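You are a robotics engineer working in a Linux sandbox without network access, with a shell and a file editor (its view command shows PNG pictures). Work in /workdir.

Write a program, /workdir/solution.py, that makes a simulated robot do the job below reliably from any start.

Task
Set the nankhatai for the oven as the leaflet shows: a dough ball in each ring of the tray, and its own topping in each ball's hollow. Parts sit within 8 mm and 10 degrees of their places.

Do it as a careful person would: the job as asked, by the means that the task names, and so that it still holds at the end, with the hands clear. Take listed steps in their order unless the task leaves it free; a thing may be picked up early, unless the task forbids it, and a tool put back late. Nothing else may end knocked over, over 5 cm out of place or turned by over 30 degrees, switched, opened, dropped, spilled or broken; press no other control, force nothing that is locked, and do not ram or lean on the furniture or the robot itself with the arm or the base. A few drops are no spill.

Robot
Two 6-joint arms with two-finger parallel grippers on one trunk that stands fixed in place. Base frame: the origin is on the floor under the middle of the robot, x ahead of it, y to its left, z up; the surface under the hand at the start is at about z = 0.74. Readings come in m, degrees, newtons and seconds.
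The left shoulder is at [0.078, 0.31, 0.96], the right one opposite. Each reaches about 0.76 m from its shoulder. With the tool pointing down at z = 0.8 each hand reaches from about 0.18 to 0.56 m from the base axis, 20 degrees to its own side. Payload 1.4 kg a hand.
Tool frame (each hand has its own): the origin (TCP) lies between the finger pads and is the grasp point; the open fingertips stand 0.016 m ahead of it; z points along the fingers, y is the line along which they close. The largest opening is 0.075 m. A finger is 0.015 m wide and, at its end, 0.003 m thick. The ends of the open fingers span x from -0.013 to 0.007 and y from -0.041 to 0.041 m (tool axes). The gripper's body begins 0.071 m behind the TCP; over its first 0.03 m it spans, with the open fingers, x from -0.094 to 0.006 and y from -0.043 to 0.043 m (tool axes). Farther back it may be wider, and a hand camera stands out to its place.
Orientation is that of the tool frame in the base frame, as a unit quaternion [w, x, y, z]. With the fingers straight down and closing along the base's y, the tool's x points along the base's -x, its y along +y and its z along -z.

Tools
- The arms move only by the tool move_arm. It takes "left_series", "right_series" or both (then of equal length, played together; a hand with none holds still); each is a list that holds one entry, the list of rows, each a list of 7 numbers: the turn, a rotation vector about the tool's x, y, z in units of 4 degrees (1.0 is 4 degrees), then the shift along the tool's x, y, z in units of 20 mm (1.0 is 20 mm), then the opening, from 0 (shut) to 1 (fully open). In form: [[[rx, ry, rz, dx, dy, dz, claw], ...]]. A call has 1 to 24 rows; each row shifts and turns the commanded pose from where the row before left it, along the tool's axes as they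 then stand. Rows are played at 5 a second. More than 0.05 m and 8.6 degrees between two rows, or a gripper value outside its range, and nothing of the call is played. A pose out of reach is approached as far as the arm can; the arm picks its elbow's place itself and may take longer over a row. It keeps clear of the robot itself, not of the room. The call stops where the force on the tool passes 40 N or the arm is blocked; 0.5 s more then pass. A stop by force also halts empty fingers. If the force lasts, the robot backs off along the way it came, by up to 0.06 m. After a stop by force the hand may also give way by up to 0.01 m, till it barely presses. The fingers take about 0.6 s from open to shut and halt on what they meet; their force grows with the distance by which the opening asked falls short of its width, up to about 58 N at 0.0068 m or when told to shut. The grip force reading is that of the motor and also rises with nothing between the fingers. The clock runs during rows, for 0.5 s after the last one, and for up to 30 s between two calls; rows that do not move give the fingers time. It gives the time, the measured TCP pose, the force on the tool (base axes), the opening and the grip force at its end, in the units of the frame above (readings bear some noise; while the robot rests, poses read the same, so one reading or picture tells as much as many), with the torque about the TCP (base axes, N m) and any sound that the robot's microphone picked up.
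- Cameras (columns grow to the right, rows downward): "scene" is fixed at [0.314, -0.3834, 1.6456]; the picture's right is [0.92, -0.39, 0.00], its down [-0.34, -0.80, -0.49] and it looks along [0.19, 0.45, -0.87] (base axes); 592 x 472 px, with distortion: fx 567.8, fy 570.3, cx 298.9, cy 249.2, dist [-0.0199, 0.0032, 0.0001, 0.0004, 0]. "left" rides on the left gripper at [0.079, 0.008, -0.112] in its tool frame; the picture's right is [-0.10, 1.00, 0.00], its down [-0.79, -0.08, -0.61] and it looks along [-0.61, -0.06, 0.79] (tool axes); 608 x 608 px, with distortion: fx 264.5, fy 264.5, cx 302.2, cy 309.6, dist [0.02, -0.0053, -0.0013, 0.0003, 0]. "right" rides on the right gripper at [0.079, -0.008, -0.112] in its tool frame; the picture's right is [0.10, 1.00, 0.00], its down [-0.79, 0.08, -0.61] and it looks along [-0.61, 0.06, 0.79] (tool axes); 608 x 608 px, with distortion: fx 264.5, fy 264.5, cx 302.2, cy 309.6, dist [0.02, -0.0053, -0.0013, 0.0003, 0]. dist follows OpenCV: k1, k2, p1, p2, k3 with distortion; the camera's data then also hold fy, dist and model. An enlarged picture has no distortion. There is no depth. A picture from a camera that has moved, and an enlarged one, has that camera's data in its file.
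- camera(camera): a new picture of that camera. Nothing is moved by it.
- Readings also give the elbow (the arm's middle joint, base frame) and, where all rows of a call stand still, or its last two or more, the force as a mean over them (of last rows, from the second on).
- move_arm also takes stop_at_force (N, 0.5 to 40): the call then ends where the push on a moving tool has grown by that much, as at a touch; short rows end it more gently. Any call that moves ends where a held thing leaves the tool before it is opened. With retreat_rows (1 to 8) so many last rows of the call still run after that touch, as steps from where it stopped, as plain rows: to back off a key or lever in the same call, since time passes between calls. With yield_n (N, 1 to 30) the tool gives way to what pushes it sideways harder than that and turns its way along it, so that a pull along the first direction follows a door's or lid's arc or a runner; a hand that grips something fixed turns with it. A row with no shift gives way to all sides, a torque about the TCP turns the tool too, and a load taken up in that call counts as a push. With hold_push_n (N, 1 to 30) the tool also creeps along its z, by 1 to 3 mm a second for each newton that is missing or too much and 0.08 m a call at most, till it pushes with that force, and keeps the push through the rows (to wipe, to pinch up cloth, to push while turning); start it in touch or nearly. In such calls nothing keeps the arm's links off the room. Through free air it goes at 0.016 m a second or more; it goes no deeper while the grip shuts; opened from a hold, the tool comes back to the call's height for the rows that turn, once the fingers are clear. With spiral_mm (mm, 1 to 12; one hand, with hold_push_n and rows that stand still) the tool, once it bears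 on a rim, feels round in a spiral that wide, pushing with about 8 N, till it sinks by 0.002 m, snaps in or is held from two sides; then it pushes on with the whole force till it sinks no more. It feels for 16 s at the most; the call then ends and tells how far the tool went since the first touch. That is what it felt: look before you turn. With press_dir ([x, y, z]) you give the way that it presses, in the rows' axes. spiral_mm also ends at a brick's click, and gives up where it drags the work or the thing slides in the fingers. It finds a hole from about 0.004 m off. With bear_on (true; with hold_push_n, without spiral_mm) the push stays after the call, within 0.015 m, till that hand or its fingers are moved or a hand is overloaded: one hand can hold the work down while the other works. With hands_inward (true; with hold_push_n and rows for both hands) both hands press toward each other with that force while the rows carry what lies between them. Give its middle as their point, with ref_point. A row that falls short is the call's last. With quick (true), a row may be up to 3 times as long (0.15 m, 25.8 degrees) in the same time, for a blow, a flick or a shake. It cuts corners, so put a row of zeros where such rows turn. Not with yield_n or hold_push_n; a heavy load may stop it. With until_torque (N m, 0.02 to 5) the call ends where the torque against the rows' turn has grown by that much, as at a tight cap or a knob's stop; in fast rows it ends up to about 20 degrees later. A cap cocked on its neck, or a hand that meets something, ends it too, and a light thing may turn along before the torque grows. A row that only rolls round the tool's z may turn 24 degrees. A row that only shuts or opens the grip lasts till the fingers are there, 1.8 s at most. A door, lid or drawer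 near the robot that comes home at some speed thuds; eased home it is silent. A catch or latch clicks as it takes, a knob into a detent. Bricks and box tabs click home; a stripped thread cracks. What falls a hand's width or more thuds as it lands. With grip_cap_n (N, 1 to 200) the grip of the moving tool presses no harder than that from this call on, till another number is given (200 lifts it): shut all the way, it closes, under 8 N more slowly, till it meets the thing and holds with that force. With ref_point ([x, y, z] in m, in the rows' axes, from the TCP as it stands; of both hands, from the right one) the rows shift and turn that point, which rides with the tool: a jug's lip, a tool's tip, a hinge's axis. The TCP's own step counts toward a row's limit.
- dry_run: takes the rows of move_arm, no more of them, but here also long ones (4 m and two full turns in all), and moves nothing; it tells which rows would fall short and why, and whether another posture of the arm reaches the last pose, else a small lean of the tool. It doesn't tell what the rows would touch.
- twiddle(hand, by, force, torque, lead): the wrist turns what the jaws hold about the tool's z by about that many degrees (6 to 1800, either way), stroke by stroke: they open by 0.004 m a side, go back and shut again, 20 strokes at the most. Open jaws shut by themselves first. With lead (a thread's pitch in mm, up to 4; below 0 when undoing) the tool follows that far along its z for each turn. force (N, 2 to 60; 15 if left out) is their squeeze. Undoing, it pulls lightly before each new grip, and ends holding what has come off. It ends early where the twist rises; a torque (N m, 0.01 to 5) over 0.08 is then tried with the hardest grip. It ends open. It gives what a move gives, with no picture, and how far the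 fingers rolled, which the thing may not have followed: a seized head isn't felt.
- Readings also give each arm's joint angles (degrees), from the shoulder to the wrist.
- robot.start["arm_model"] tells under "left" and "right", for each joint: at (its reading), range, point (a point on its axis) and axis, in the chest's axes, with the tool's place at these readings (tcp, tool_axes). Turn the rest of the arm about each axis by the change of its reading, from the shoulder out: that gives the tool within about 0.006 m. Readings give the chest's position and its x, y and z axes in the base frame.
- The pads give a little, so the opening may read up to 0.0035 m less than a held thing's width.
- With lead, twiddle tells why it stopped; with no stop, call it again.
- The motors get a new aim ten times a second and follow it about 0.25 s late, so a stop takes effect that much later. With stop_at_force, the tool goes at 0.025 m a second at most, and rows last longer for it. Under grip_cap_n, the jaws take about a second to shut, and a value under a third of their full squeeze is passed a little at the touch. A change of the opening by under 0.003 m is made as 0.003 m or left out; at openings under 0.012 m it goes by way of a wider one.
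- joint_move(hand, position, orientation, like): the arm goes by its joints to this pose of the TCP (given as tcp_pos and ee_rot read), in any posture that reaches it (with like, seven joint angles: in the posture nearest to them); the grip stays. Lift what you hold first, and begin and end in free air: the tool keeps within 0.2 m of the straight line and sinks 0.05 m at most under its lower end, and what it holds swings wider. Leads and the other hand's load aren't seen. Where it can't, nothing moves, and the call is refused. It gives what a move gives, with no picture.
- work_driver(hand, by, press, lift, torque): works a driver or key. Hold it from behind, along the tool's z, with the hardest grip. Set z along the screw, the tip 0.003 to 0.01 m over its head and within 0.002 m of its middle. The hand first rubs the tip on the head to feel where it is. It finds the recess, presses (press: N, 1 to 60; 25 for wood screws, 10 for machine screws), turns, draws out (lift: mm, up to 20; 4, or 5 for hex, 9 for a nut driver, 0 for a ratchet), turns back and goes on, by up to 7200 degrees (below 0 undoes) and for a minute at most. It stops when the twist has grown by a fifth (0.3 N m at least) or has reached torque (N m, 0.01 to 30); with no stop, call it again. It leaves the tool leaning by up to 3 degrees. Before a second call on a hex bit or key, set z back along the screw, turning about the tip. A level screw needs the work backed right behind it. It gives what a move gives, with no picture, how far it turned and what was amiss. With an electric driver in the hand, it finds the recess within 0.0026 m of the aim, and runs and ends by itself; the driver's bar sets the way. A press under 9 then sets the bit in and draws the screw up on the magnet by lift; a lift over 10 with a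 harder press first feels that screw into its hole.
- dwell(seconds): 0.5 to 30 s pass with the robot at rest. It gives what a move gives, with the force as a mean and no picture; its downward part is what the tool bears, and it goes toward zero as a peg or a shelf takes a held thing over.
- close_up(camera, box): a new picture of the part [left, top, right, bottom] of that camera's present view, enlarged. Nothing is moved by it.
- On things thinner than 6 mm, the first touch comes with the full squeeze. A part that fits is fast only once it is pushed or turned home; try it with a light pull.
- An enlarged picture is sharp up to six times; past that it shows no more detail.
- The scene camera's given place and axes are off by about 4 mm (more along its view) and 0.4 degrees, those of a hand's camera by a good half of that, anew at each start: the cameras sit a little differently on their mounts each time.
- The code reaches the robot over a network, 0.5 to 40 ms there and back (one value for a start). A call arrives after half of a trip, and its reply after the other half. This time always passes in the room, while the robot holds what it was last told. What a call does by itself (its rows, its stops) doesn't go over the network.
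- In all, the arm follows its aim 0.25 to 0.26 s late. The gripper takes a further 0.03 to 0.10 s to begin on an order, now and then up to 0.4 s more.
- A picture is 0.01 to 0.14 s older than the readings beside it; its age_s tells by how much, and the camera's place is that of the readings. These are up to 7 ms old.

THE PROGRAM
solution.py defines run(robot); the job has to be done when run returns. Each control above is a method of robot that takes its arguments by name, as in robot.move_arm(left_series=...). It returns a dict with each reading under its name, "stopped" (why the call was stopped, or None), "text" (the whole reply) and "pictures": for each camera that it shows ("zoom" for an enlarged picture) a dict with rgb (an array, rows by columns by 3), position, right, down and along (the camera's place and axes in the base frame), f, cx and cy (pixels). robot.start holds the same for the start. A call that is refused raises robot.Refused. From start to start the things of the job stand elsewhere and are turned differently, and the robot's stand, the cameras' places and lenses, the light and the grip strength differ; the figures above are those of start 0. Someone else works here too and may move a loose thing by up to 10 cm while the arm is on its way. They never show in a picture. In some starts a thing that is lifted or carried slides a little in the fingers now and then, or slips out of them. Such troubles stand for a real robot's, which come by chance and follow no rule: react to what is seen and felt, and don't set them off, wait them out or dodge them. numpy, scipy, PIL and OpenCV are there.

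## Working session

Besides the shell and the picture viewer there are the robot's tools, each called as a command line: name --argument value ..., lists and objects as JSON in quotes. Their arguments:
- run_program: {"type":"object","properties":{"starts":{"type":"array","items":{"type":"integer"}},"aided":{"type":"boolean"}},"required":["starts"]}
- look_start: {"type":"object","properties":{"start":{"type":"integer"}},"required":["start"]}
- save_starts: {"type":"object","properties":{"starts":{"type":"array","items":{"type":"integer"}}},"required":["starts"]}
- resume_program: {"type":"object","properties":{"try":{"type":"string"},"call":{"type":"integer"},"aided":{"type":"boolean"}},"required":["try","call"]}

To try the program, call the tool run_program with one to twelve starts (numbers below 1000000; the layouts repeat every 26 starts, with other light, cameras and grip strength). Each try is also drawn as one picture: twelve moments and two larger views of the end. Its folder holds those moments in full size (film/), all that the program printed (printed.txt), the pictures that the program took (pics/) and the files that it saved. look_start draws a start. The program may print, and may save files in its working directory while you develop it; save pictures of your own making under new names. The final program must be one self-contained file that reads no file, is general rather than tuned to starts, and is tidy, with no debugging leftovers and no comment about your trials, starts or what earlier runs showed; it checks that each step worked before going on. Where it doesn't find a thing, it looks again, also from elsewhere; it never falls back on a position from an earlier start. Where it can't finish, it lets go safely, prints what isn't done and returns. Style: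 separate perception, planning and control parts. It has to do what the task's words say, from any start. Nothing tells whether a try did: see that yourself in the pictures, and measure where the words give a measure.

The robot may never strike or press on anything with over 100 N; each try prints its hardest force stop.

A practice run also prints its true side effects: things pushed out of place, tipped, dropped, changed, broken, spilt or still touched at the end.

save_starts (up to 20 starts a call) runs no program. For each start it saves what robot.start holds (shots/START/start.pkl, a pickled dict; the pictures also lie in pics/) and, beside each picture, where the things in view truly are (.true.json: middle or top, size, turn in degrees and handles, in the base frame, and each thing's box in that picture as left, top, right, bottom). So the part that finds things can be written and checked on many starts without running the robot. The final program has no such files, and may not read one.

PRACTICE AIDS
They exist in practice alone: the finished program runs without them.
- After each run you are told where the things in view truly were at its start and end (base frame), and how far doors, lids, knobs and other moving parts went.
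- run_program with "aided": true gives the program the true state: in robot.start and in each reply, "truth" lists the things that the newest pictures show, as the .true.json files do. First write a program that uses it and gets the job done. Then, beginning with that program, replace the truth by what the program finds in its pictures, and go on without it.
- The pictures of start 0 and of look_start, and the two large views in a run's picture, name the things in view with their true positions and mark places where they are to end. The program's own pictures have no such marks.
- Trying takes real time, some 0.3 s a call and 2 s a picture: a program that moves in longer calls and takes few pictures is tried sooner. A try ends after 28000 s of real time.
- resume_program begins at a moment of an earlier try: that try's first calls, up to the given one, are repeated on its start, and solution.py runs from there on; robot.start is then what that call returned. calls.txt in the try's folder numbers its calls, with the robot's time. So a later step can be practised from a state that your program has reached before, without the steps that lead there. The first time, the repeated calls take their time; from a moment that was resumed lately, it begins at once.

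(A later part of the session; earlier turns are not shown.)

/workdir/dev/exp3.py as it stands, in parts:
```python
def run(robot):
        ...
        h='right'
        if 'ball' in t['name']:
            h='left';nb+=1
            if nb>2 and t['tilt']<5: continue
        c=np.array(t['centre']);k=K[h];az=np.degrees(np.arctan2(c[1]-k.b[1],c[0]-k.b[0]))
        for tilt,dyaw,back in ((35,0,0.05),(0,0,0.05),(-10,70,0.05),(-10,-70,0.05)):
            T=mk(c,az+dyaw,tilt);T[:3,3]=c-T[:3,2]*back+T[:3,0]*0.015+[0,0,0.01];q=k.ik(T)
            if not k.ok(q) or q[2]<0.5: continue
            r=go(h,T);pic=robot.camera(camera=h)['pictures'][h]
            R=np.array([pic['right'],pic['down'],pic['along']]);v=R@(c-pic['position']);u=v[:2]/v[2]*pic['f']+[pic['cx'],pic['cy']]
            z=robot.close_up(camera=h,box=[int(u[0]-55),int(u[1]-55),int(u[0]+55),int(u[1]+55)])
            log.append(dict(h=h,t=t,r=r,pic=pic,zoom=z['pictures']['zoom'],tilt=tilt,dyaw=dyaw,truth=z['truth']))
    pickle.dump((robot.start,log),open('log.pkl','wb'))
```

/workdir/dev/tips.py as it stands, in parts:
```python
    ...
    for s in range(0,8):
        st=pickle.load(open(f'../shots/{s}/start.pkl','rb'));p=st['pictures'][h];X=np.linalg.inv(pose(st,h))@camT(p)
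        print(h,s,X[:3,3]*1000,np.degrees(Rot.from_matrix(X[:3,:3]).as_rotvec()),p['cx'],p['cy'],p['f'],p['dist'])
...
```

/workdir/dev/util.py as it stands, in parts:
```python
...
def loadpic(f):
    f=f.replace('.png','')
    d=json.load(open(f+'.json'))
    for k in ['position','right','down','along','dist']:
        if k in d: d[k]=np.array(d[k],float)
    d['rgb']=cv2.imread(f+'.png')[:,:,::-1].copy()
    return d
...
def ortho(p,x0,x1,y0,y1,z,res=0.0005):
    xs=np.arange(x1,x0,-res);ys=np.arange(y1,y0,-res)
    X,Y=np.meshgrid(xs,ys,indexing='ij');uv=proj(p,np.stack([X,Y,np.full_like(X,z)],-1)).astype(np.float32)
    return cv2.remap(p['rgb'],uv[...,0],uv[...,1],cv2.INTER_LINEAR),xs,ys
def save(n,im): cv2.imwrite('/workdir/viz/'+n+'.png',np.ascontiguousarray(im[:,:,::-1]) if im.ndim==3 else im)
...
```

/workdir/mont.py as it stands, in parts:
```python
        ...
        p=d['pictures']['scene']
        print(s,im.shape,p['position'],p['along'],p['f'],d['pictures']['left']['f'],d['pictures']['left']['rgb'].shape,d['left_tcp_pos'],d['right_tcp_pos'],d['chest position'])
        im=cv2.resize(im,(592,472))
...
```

View /workdir/viz/a.png

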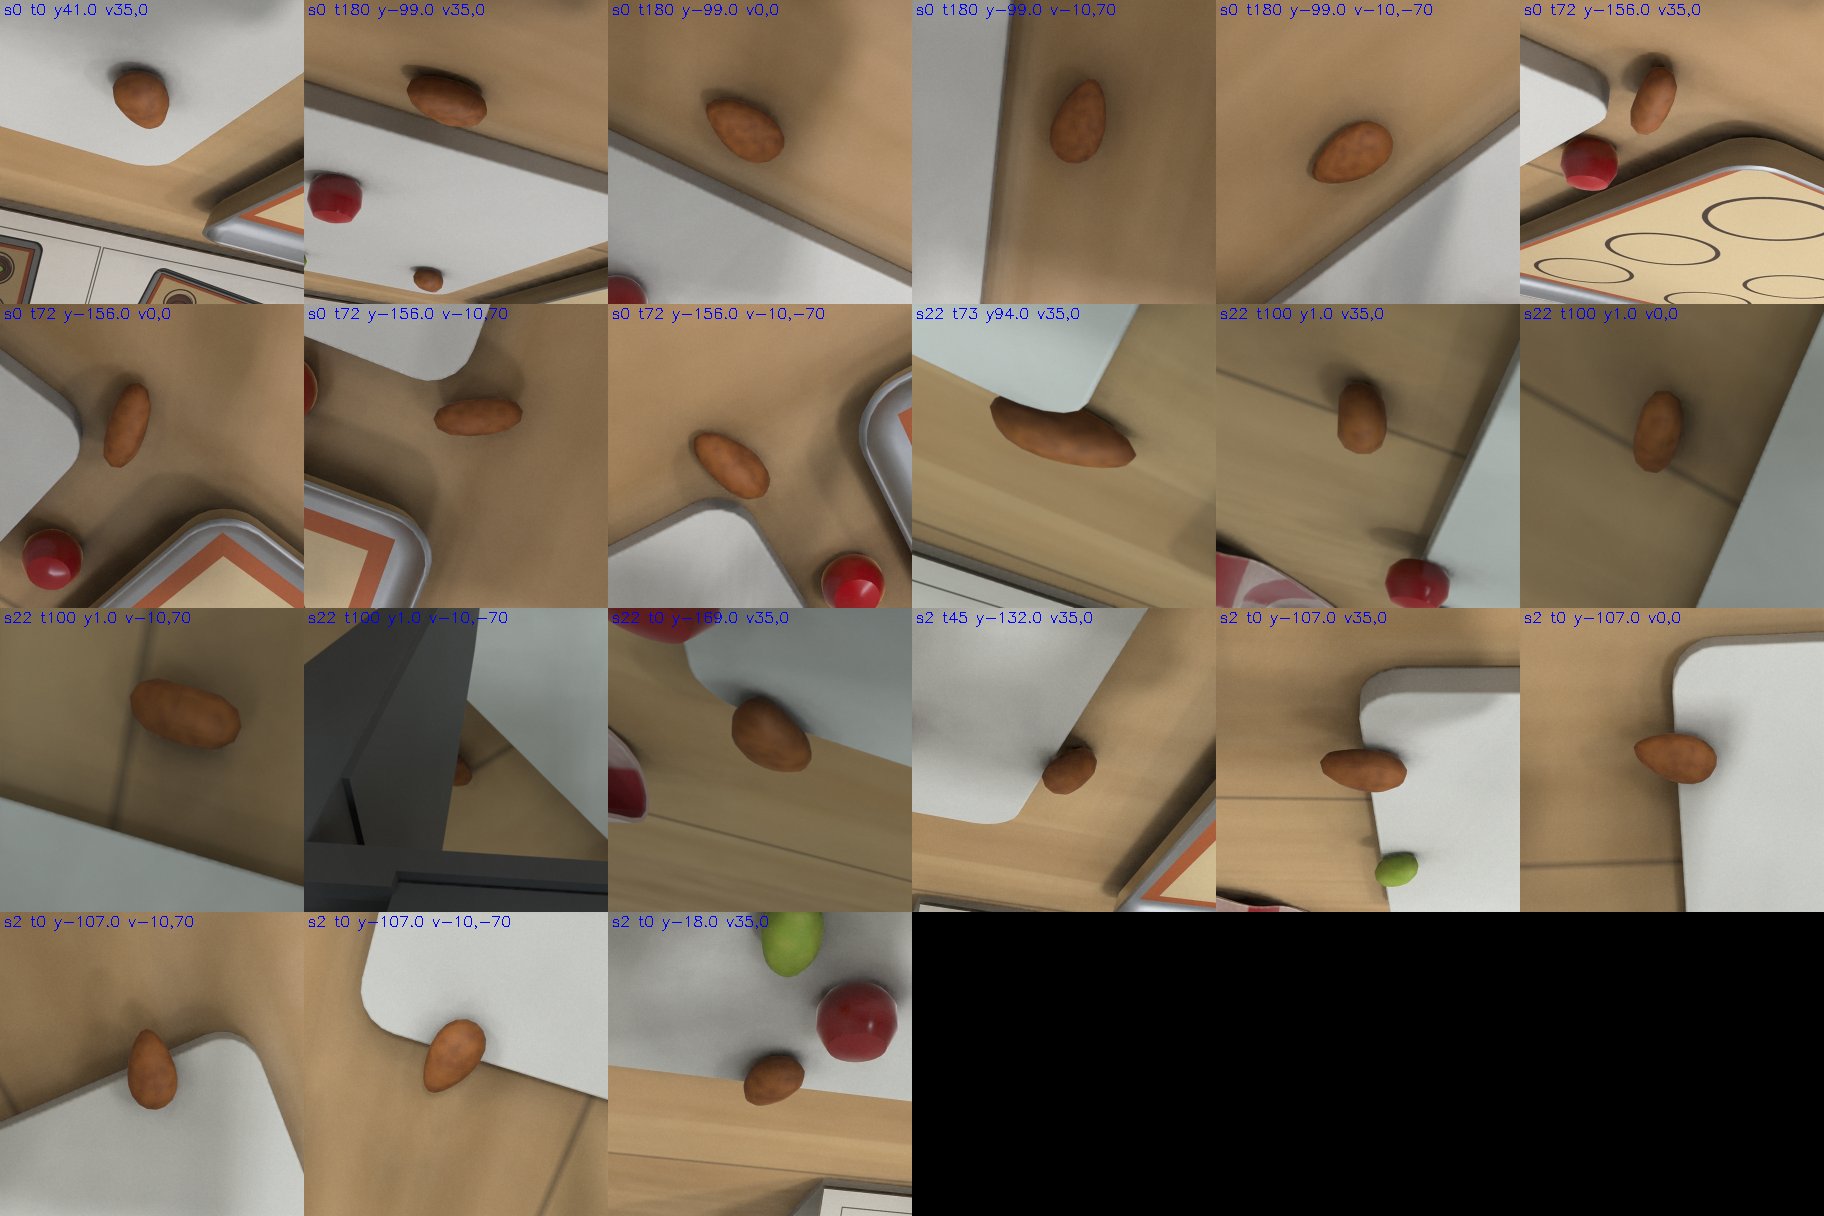

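View /workdir/viz/b.png

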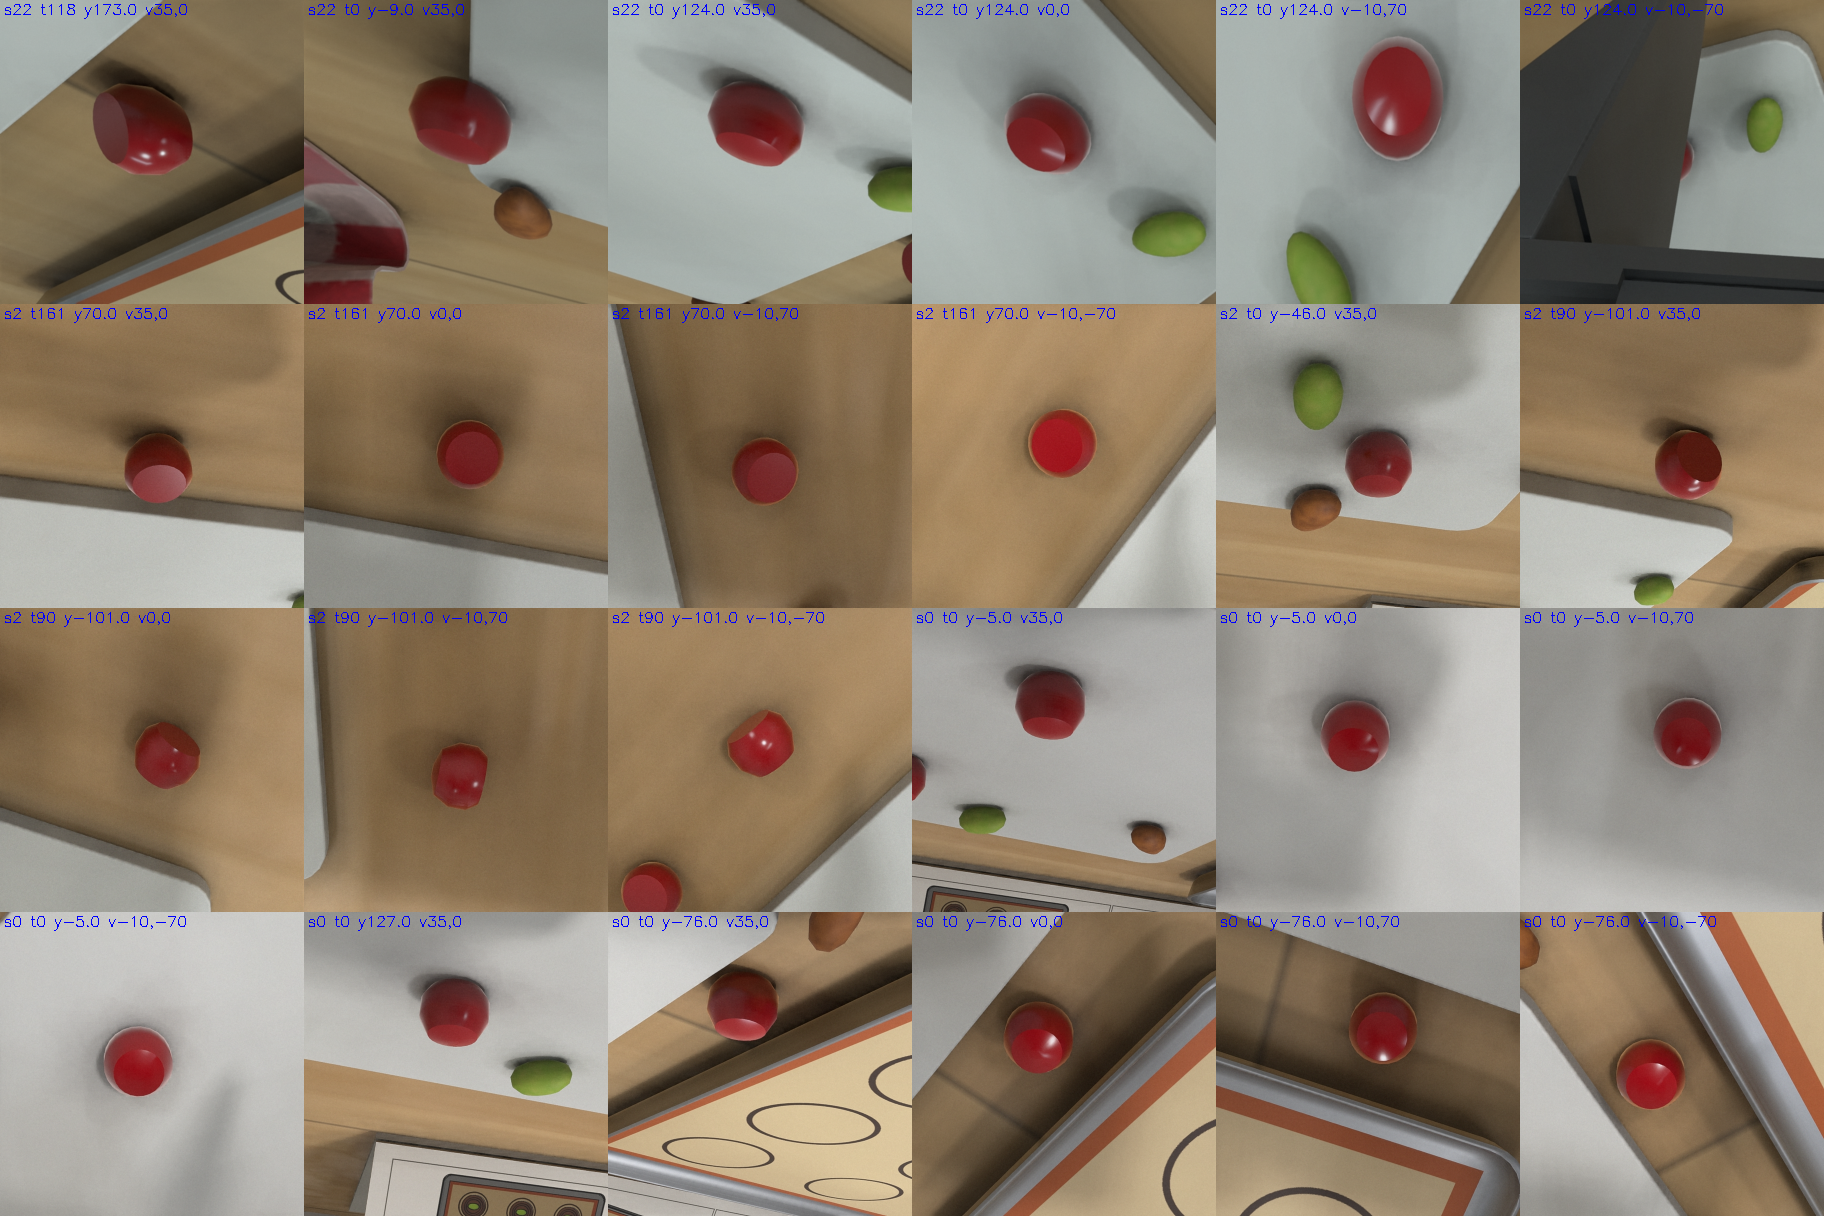

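View /workdir/viz/c.png

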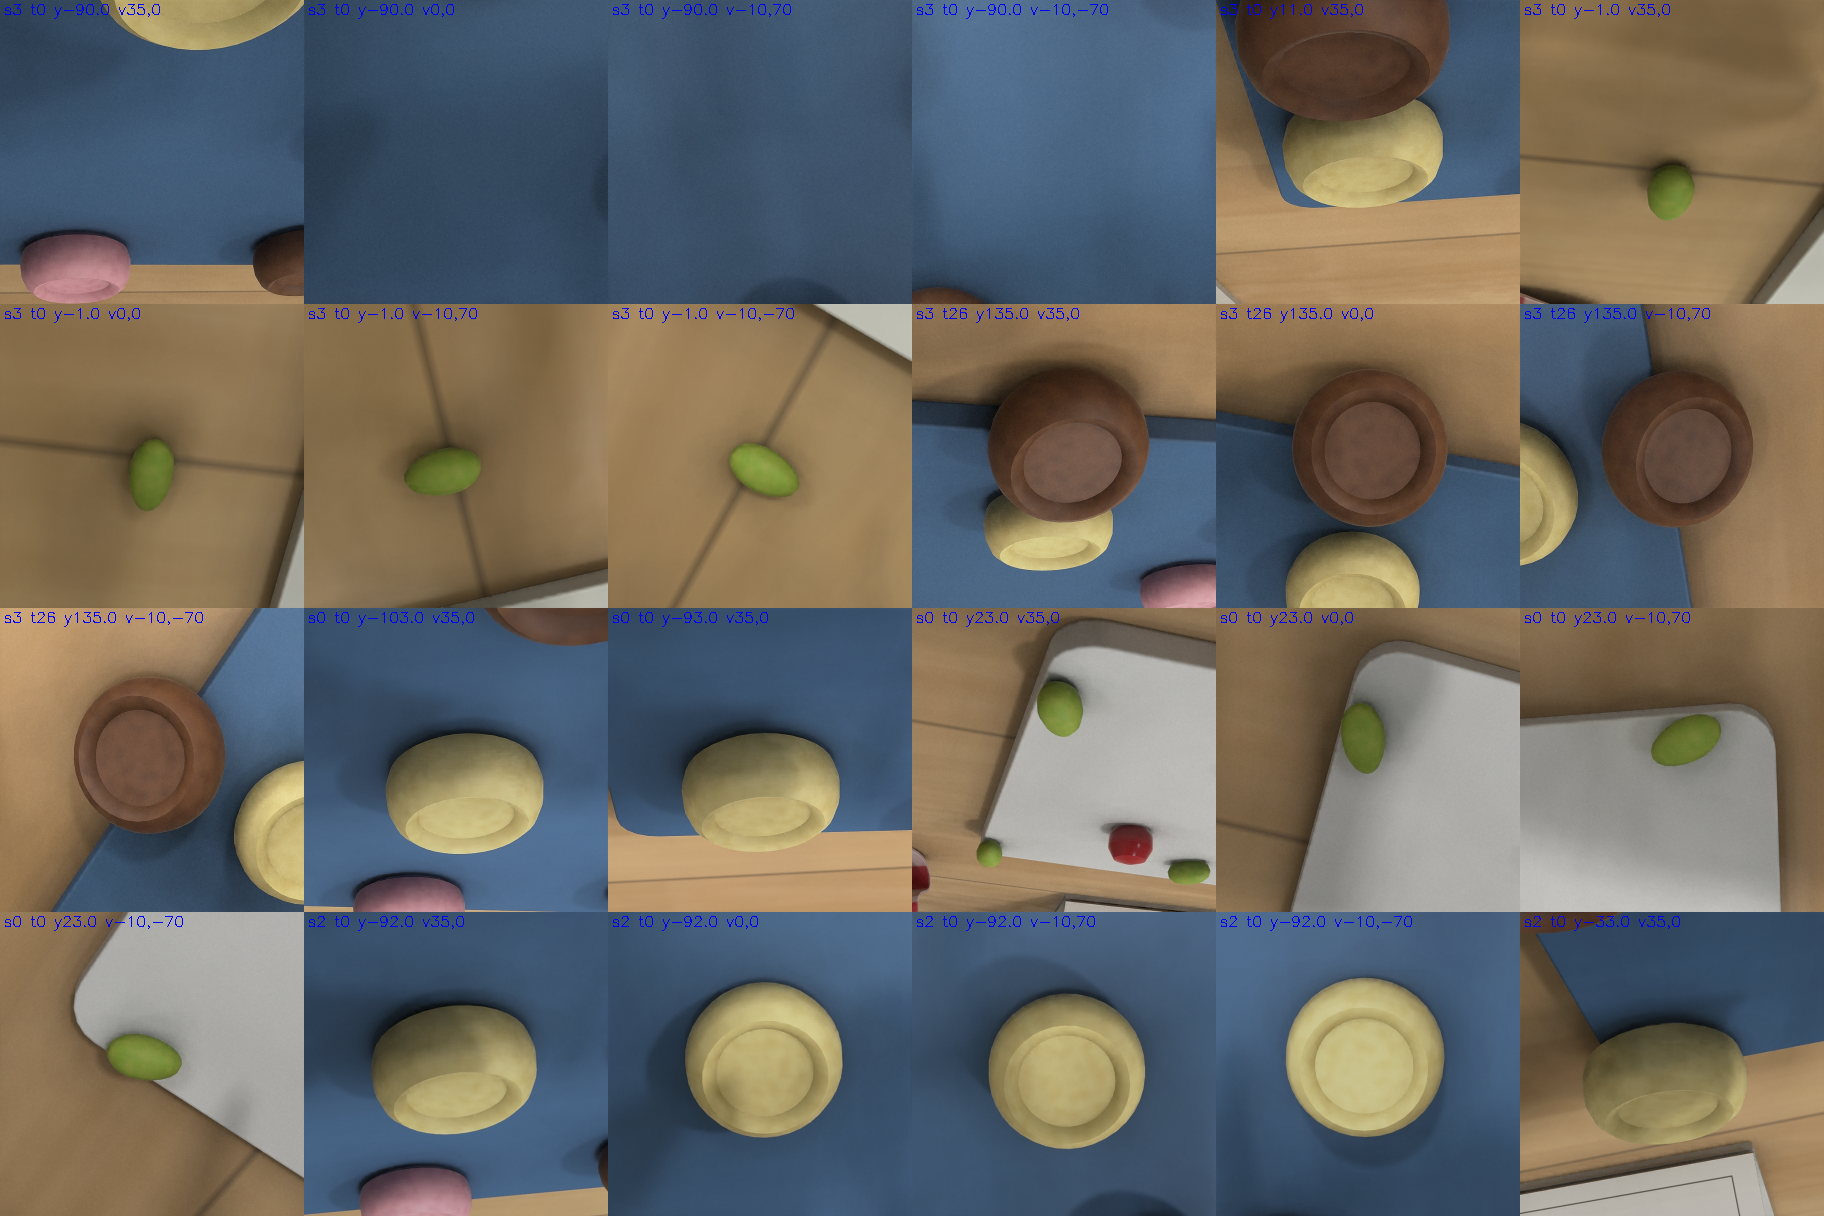

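View /workdir/runs/008_start22/film.png

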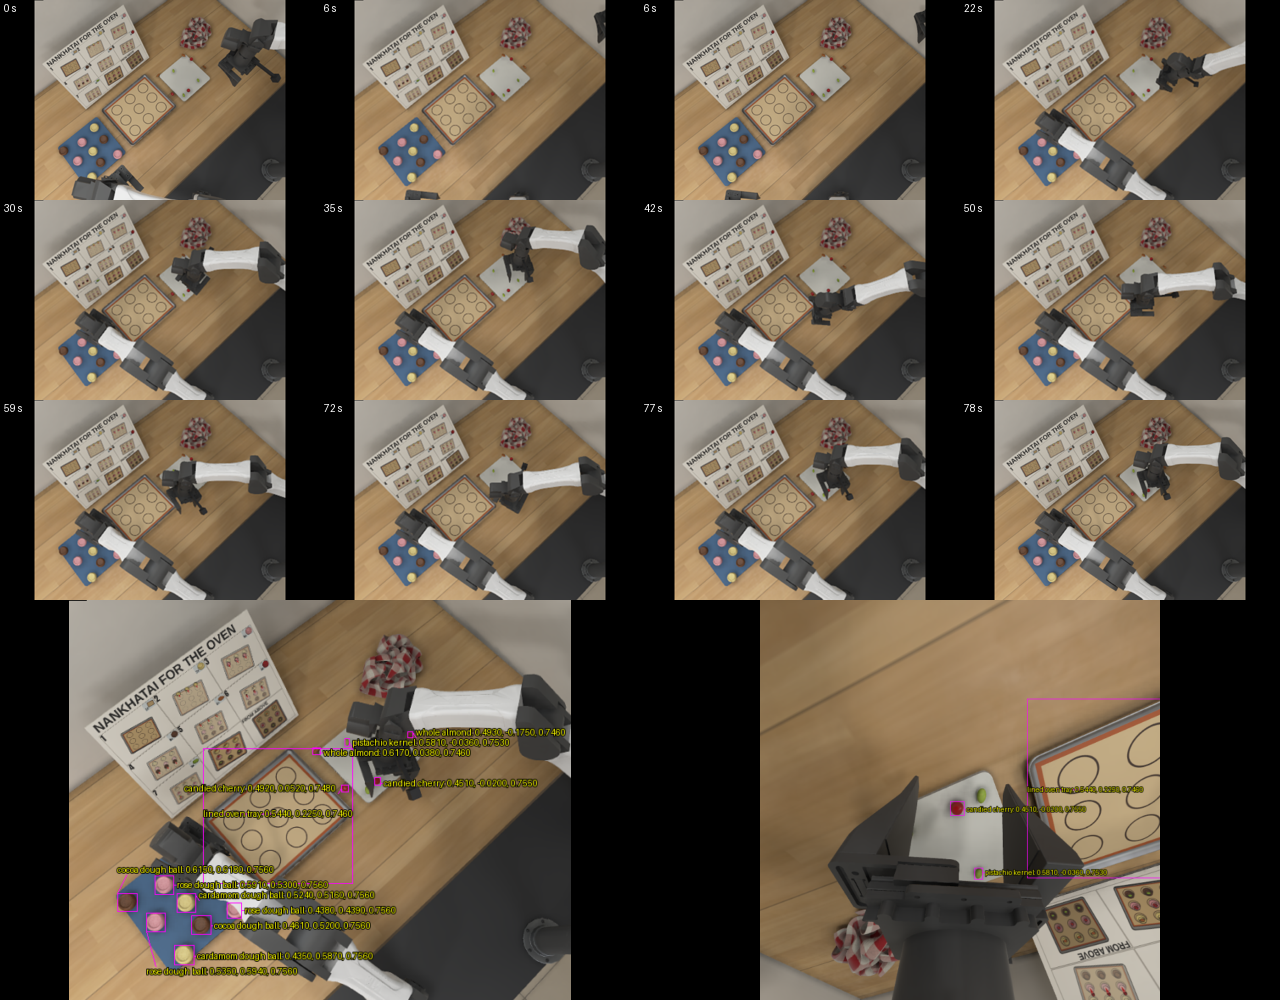

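```bash
cd /workdir/dev; python -c "
import pickle,numpy as np
st,log=pickle.load(open('../runs/008_start22/log.pkl','rb'))
for l in log[:8]: print(l['t']['name'],l['t']['centre'],l['tilt'],l['dyaw'],l['r']['stopped'],l['r']['right_tcp_pos'],l['r']['right_joint angles'],l['r']['right_elbow'],l['r']['clock'])
print([l['r']['text'] for l in log if l['r']['stopped']][0])
"; cat ../runs/008_start22/calls.txt | head -20; ls ../runs/008_start22/film
```

```text
cardamom dough ball [0.524, 0.516, 0.756] 35 0 None [0.2975, -0.4426, 0.9552] [-30.9, 10.5, 0.0, 98.7, 70.4, 88.9, -4.5] [0.1191, -0.3349, 1.2198] 9.7
whole almond [0.617, 0.038, 0.746] 35 0 None [0.5114, 0.131, 0.8067] [43.8, 69.0, 0.0, 41.2, 33.5, 90.2, -0.3] [0.252, -0.1162, 1.055] 16.3
cardamom dough ball [0.609, 0.446, 0.756] 35 0 None [0.5114, 0.1309, 0.8065] [43.8, 69.0, 0.0, 41.2, 33.5, 90.2, -0.3] [0.252, -0.1162, 1.055] 18.1
whole almond [0.493, -0.175, 0.746] 35 0 None [0.4274, -0.0955, 0.7921] [29.2, 27.4, 0.0, 122.1, -4.7, 90.3, 0.2] [0.184, -0.2311, 1.1939] 22.2
whole almond [0.493, -0.175, 0.746] 0 0 None [0.4505, -0.0817, 0.8195] [29.2, 55.4, 0.0, 59.6, 63.4, 90.1, 0.5] [0.2669, -0.184, 1.1099] 26.0
whole almond [0.493, -0.175, 0.746] -10 70 None [0.4664, -0.0813, 0.8215] [36.2, 57.6, 0.0, 57.3, 68.1, 98.7, -61.5] [0.256, -0.1569, 1.1011] 29.6
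whole almond [0.493, -0.175, 0.746] -10 -70 None [0.4568, -0.0718, 0.8136] [21.9, 57.9, 0.0, 58.7, 67.4, 81.3, 62.6] [0.286, -0.2092, 1.1002] 36.2
whole almond [0.612, -0.137, 0.752] 35 0 None [0.5352, -0.0345, 0.7983] [29.2, 48.5, 0.0, 82.3, 14.2, 90.1, 0.6] [0.2502, -0.1941, 1.1349] 39.9
1 2.2 s move_arm
2 5.9 s move_arm
3 6.0 s camera
4 9.7 s move_arm
5 9.8 s camera
6 9.8 s close_up
7 15.2 s move_arm
8 16.3 s move_arm
9 16.3 s camera
10 16.4 s close_up
11 18.1 s move_arm
12 18.2 s camera
13 18.2 s close_up
14 22.2 s move_arm
15 22.2 s camera
16 22.2 s close_up
17 26.0 s move_arm
18 26.0 s camera
19 26.1 s close_up
20 29.6 s move_arm
00_0s.png
01_6s.png
02_6s.png
03_22s.png
04_30s.png
05_35s.png
06_42s.png
07_50s.png
08_59s.png
09_72s.png
10_77s.png
11_78s.pngTraceback (most recent call last):
  File "<string>", line 5, in <module>
    print([l['r']['text'] for l in log if l['r']['stopped']][0])
          ~~~~~~~~~~~~~~~~~~~~~~~~~~~~~~~~~~~~~~~~~~~~~~~~~~^^^
IndexError: list index out of range
```

```bash
cd /workdir/dev; cat > v2.py <<'EOF'
from util import *
ims=[]
for s in (22,16,2,0,21,7,4,10):
    p=loadpic(f'../shots/{s}/pics/000_scene');im,xs,ys=ortho(p,0.0,1.0,-0.9,0.95,0.74,0.0025)
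    for y in np.arange(-0.8,0.9,0.2): c=int((0.95-y)/0.0025);im[-8:,c]=(255,0,0);cv2.putText(im,'%.1f'%y,(c-12,388),0,0.4,(255,255,0))
    for x in np.arange(0.2,1,0.2): c=int((1-x)/0.0025);im[c,:8]=(255,0,0);cv2.putText(im,'%.1f'%x,(10,c),0,0.4,(255,255,0))
    cv2.putText(im,str(s),(40,20),0,0.7,(0,255,0));ims.append(im)
save('a',np.vstack([np.hstack(ims[i:i+2]) for i in range(0,8,2)]))
for s in range(26):
    st=pickle.load(open(f'../shots/{s}/start.pkl','rb'));print(s,np.round(st['left_tcp_pos'],2),np.round(st['right_tcp_pos'],2),st['left_joint angles'][0],st['right_joint angles'][0],np.round(st['pictures']['scene']['position'],2))
EOF
python v2.py
```

```text
0 [0.28 0.44 1.02] [ 0.3  -0.15  0.99] -28.7 28.4 [ 0.31 -0.38  1.65]
1 [0.29 0.41 0.95] [ 0.33 -0.21  0.95] -22.2 15.1 [0.24 0.16 1.79]
2 [0.3  0.39 0.98] [ 0.28 -0.28  0.95] -17.1 4.5 [0.11 0.07 1.76]
3 [0.35 0.48 0.95] [ 0.35 -0.19  0.95] -28.4 18.5 [0.19 0.12 1.8 ]
4 [0.25 0.48 0.99] [ 0.27 -0.45  0.95] -36.9 -29.6 [-0.03  0.8   2.01]
5 [0.28 0.44 1.01] [ 0.36 -0.17  0.95] -28.7 20.5 [0.24 0.1  1.79]
6 [0.28 0.44 0.95] [ 0.35 -0.23  0.95] -27.6 11.7 [0.3  0.33 1.78]
7 [0.29 0.43 0.95] [ 0.31 -0.24  1.03] -24.9 10.8 [0.17 0.99 1.69]
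8 [0.35 0.49 0.96] [ 0.35 -0.18  0.95] -29.2 19.7 [ 0.07 -0.5   1.9 ]
9 [0.28 0.45 0.95] [ 0.29 -0.17  1.02] -29.1 25.5 [0.28 0.11 1.78]
10 [0.29 0.42 0.95] [ 0.28 -0.18  1.02] -22.9 24.6 [ 0.3  -0.13  1.8 ]
11 [0.33 0.52 0.95] [ 0.32 -0.11  0.97] -34.4 32.8 [ 0.18 -0.37  1.56]
12 [0.3  0.55 0.96] [ 0.28 -0.44  0.95] -40.7 -28.2 [ 0.1  -0.07  1.86]
13 [0.25 0.48 1.  ] [ 0.32 -0.09  0.95] -37.0 34.6 [0.27 0.14 1.78]
14 [0.28 0.45 0.99] [ 0.29 -0.16  1.01] -28.9 26.1 [0.22 0.28 1.77]
15 [0.27 0.45 1.02] [ 0.36 -0.17  0.95] -29.7 20.4 [0.24 0.25 1.79]
16 [0.31 0.54 0.96] [ 0.27 -0.45  0.95] -38.9 -30.1 [0.24 0.27 1.92]
17 [0.28 0.44 1.02] [ 0.27 -0.19  1.02] -28.0 22.8 [ 0.02 -0.45  1.93]
18 [0.3  0.41 1.  ] [ 0.31 -0.24  0.95] -21.5 11.3 [ 0.09 -0.42  1.53]
19 [0.36 0.47 0.95] [ 0.32 -0.23  0.95] -26.0 12.1 [ 0.31 -0.44  1.64]
20 [0.26 0.46 0.98] [ 0.31 -0.13  0.99] -32.9 30.1 [ 0.15 -0.39  1.54]
21 [0.29 0.43 0.95] [ 0.23 -0.5   0.99] -24.7 -42.0 [0.18 1.24 1.3 ]
22 [0.25 0.48 0.99] [ 0.31 -0.13  0.98] -37.6 29.7 [0.24 0.36 1.79]
23 [0.31 0.55 0.96] [ 0.32 -0.09  0.95] -39.6 34.8 [ 0.3  -0.39  1.57]
24 [0.27 0.45 1.01] [ 0.36 -0.17  0.95] -31.2 20.5 [0.07 0.09 1.76]
25 [0.33 0.52 0.96] [ 0.29 -0.16  1.02] -35.0 27.2 [0.29 0.35 1.77]
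```

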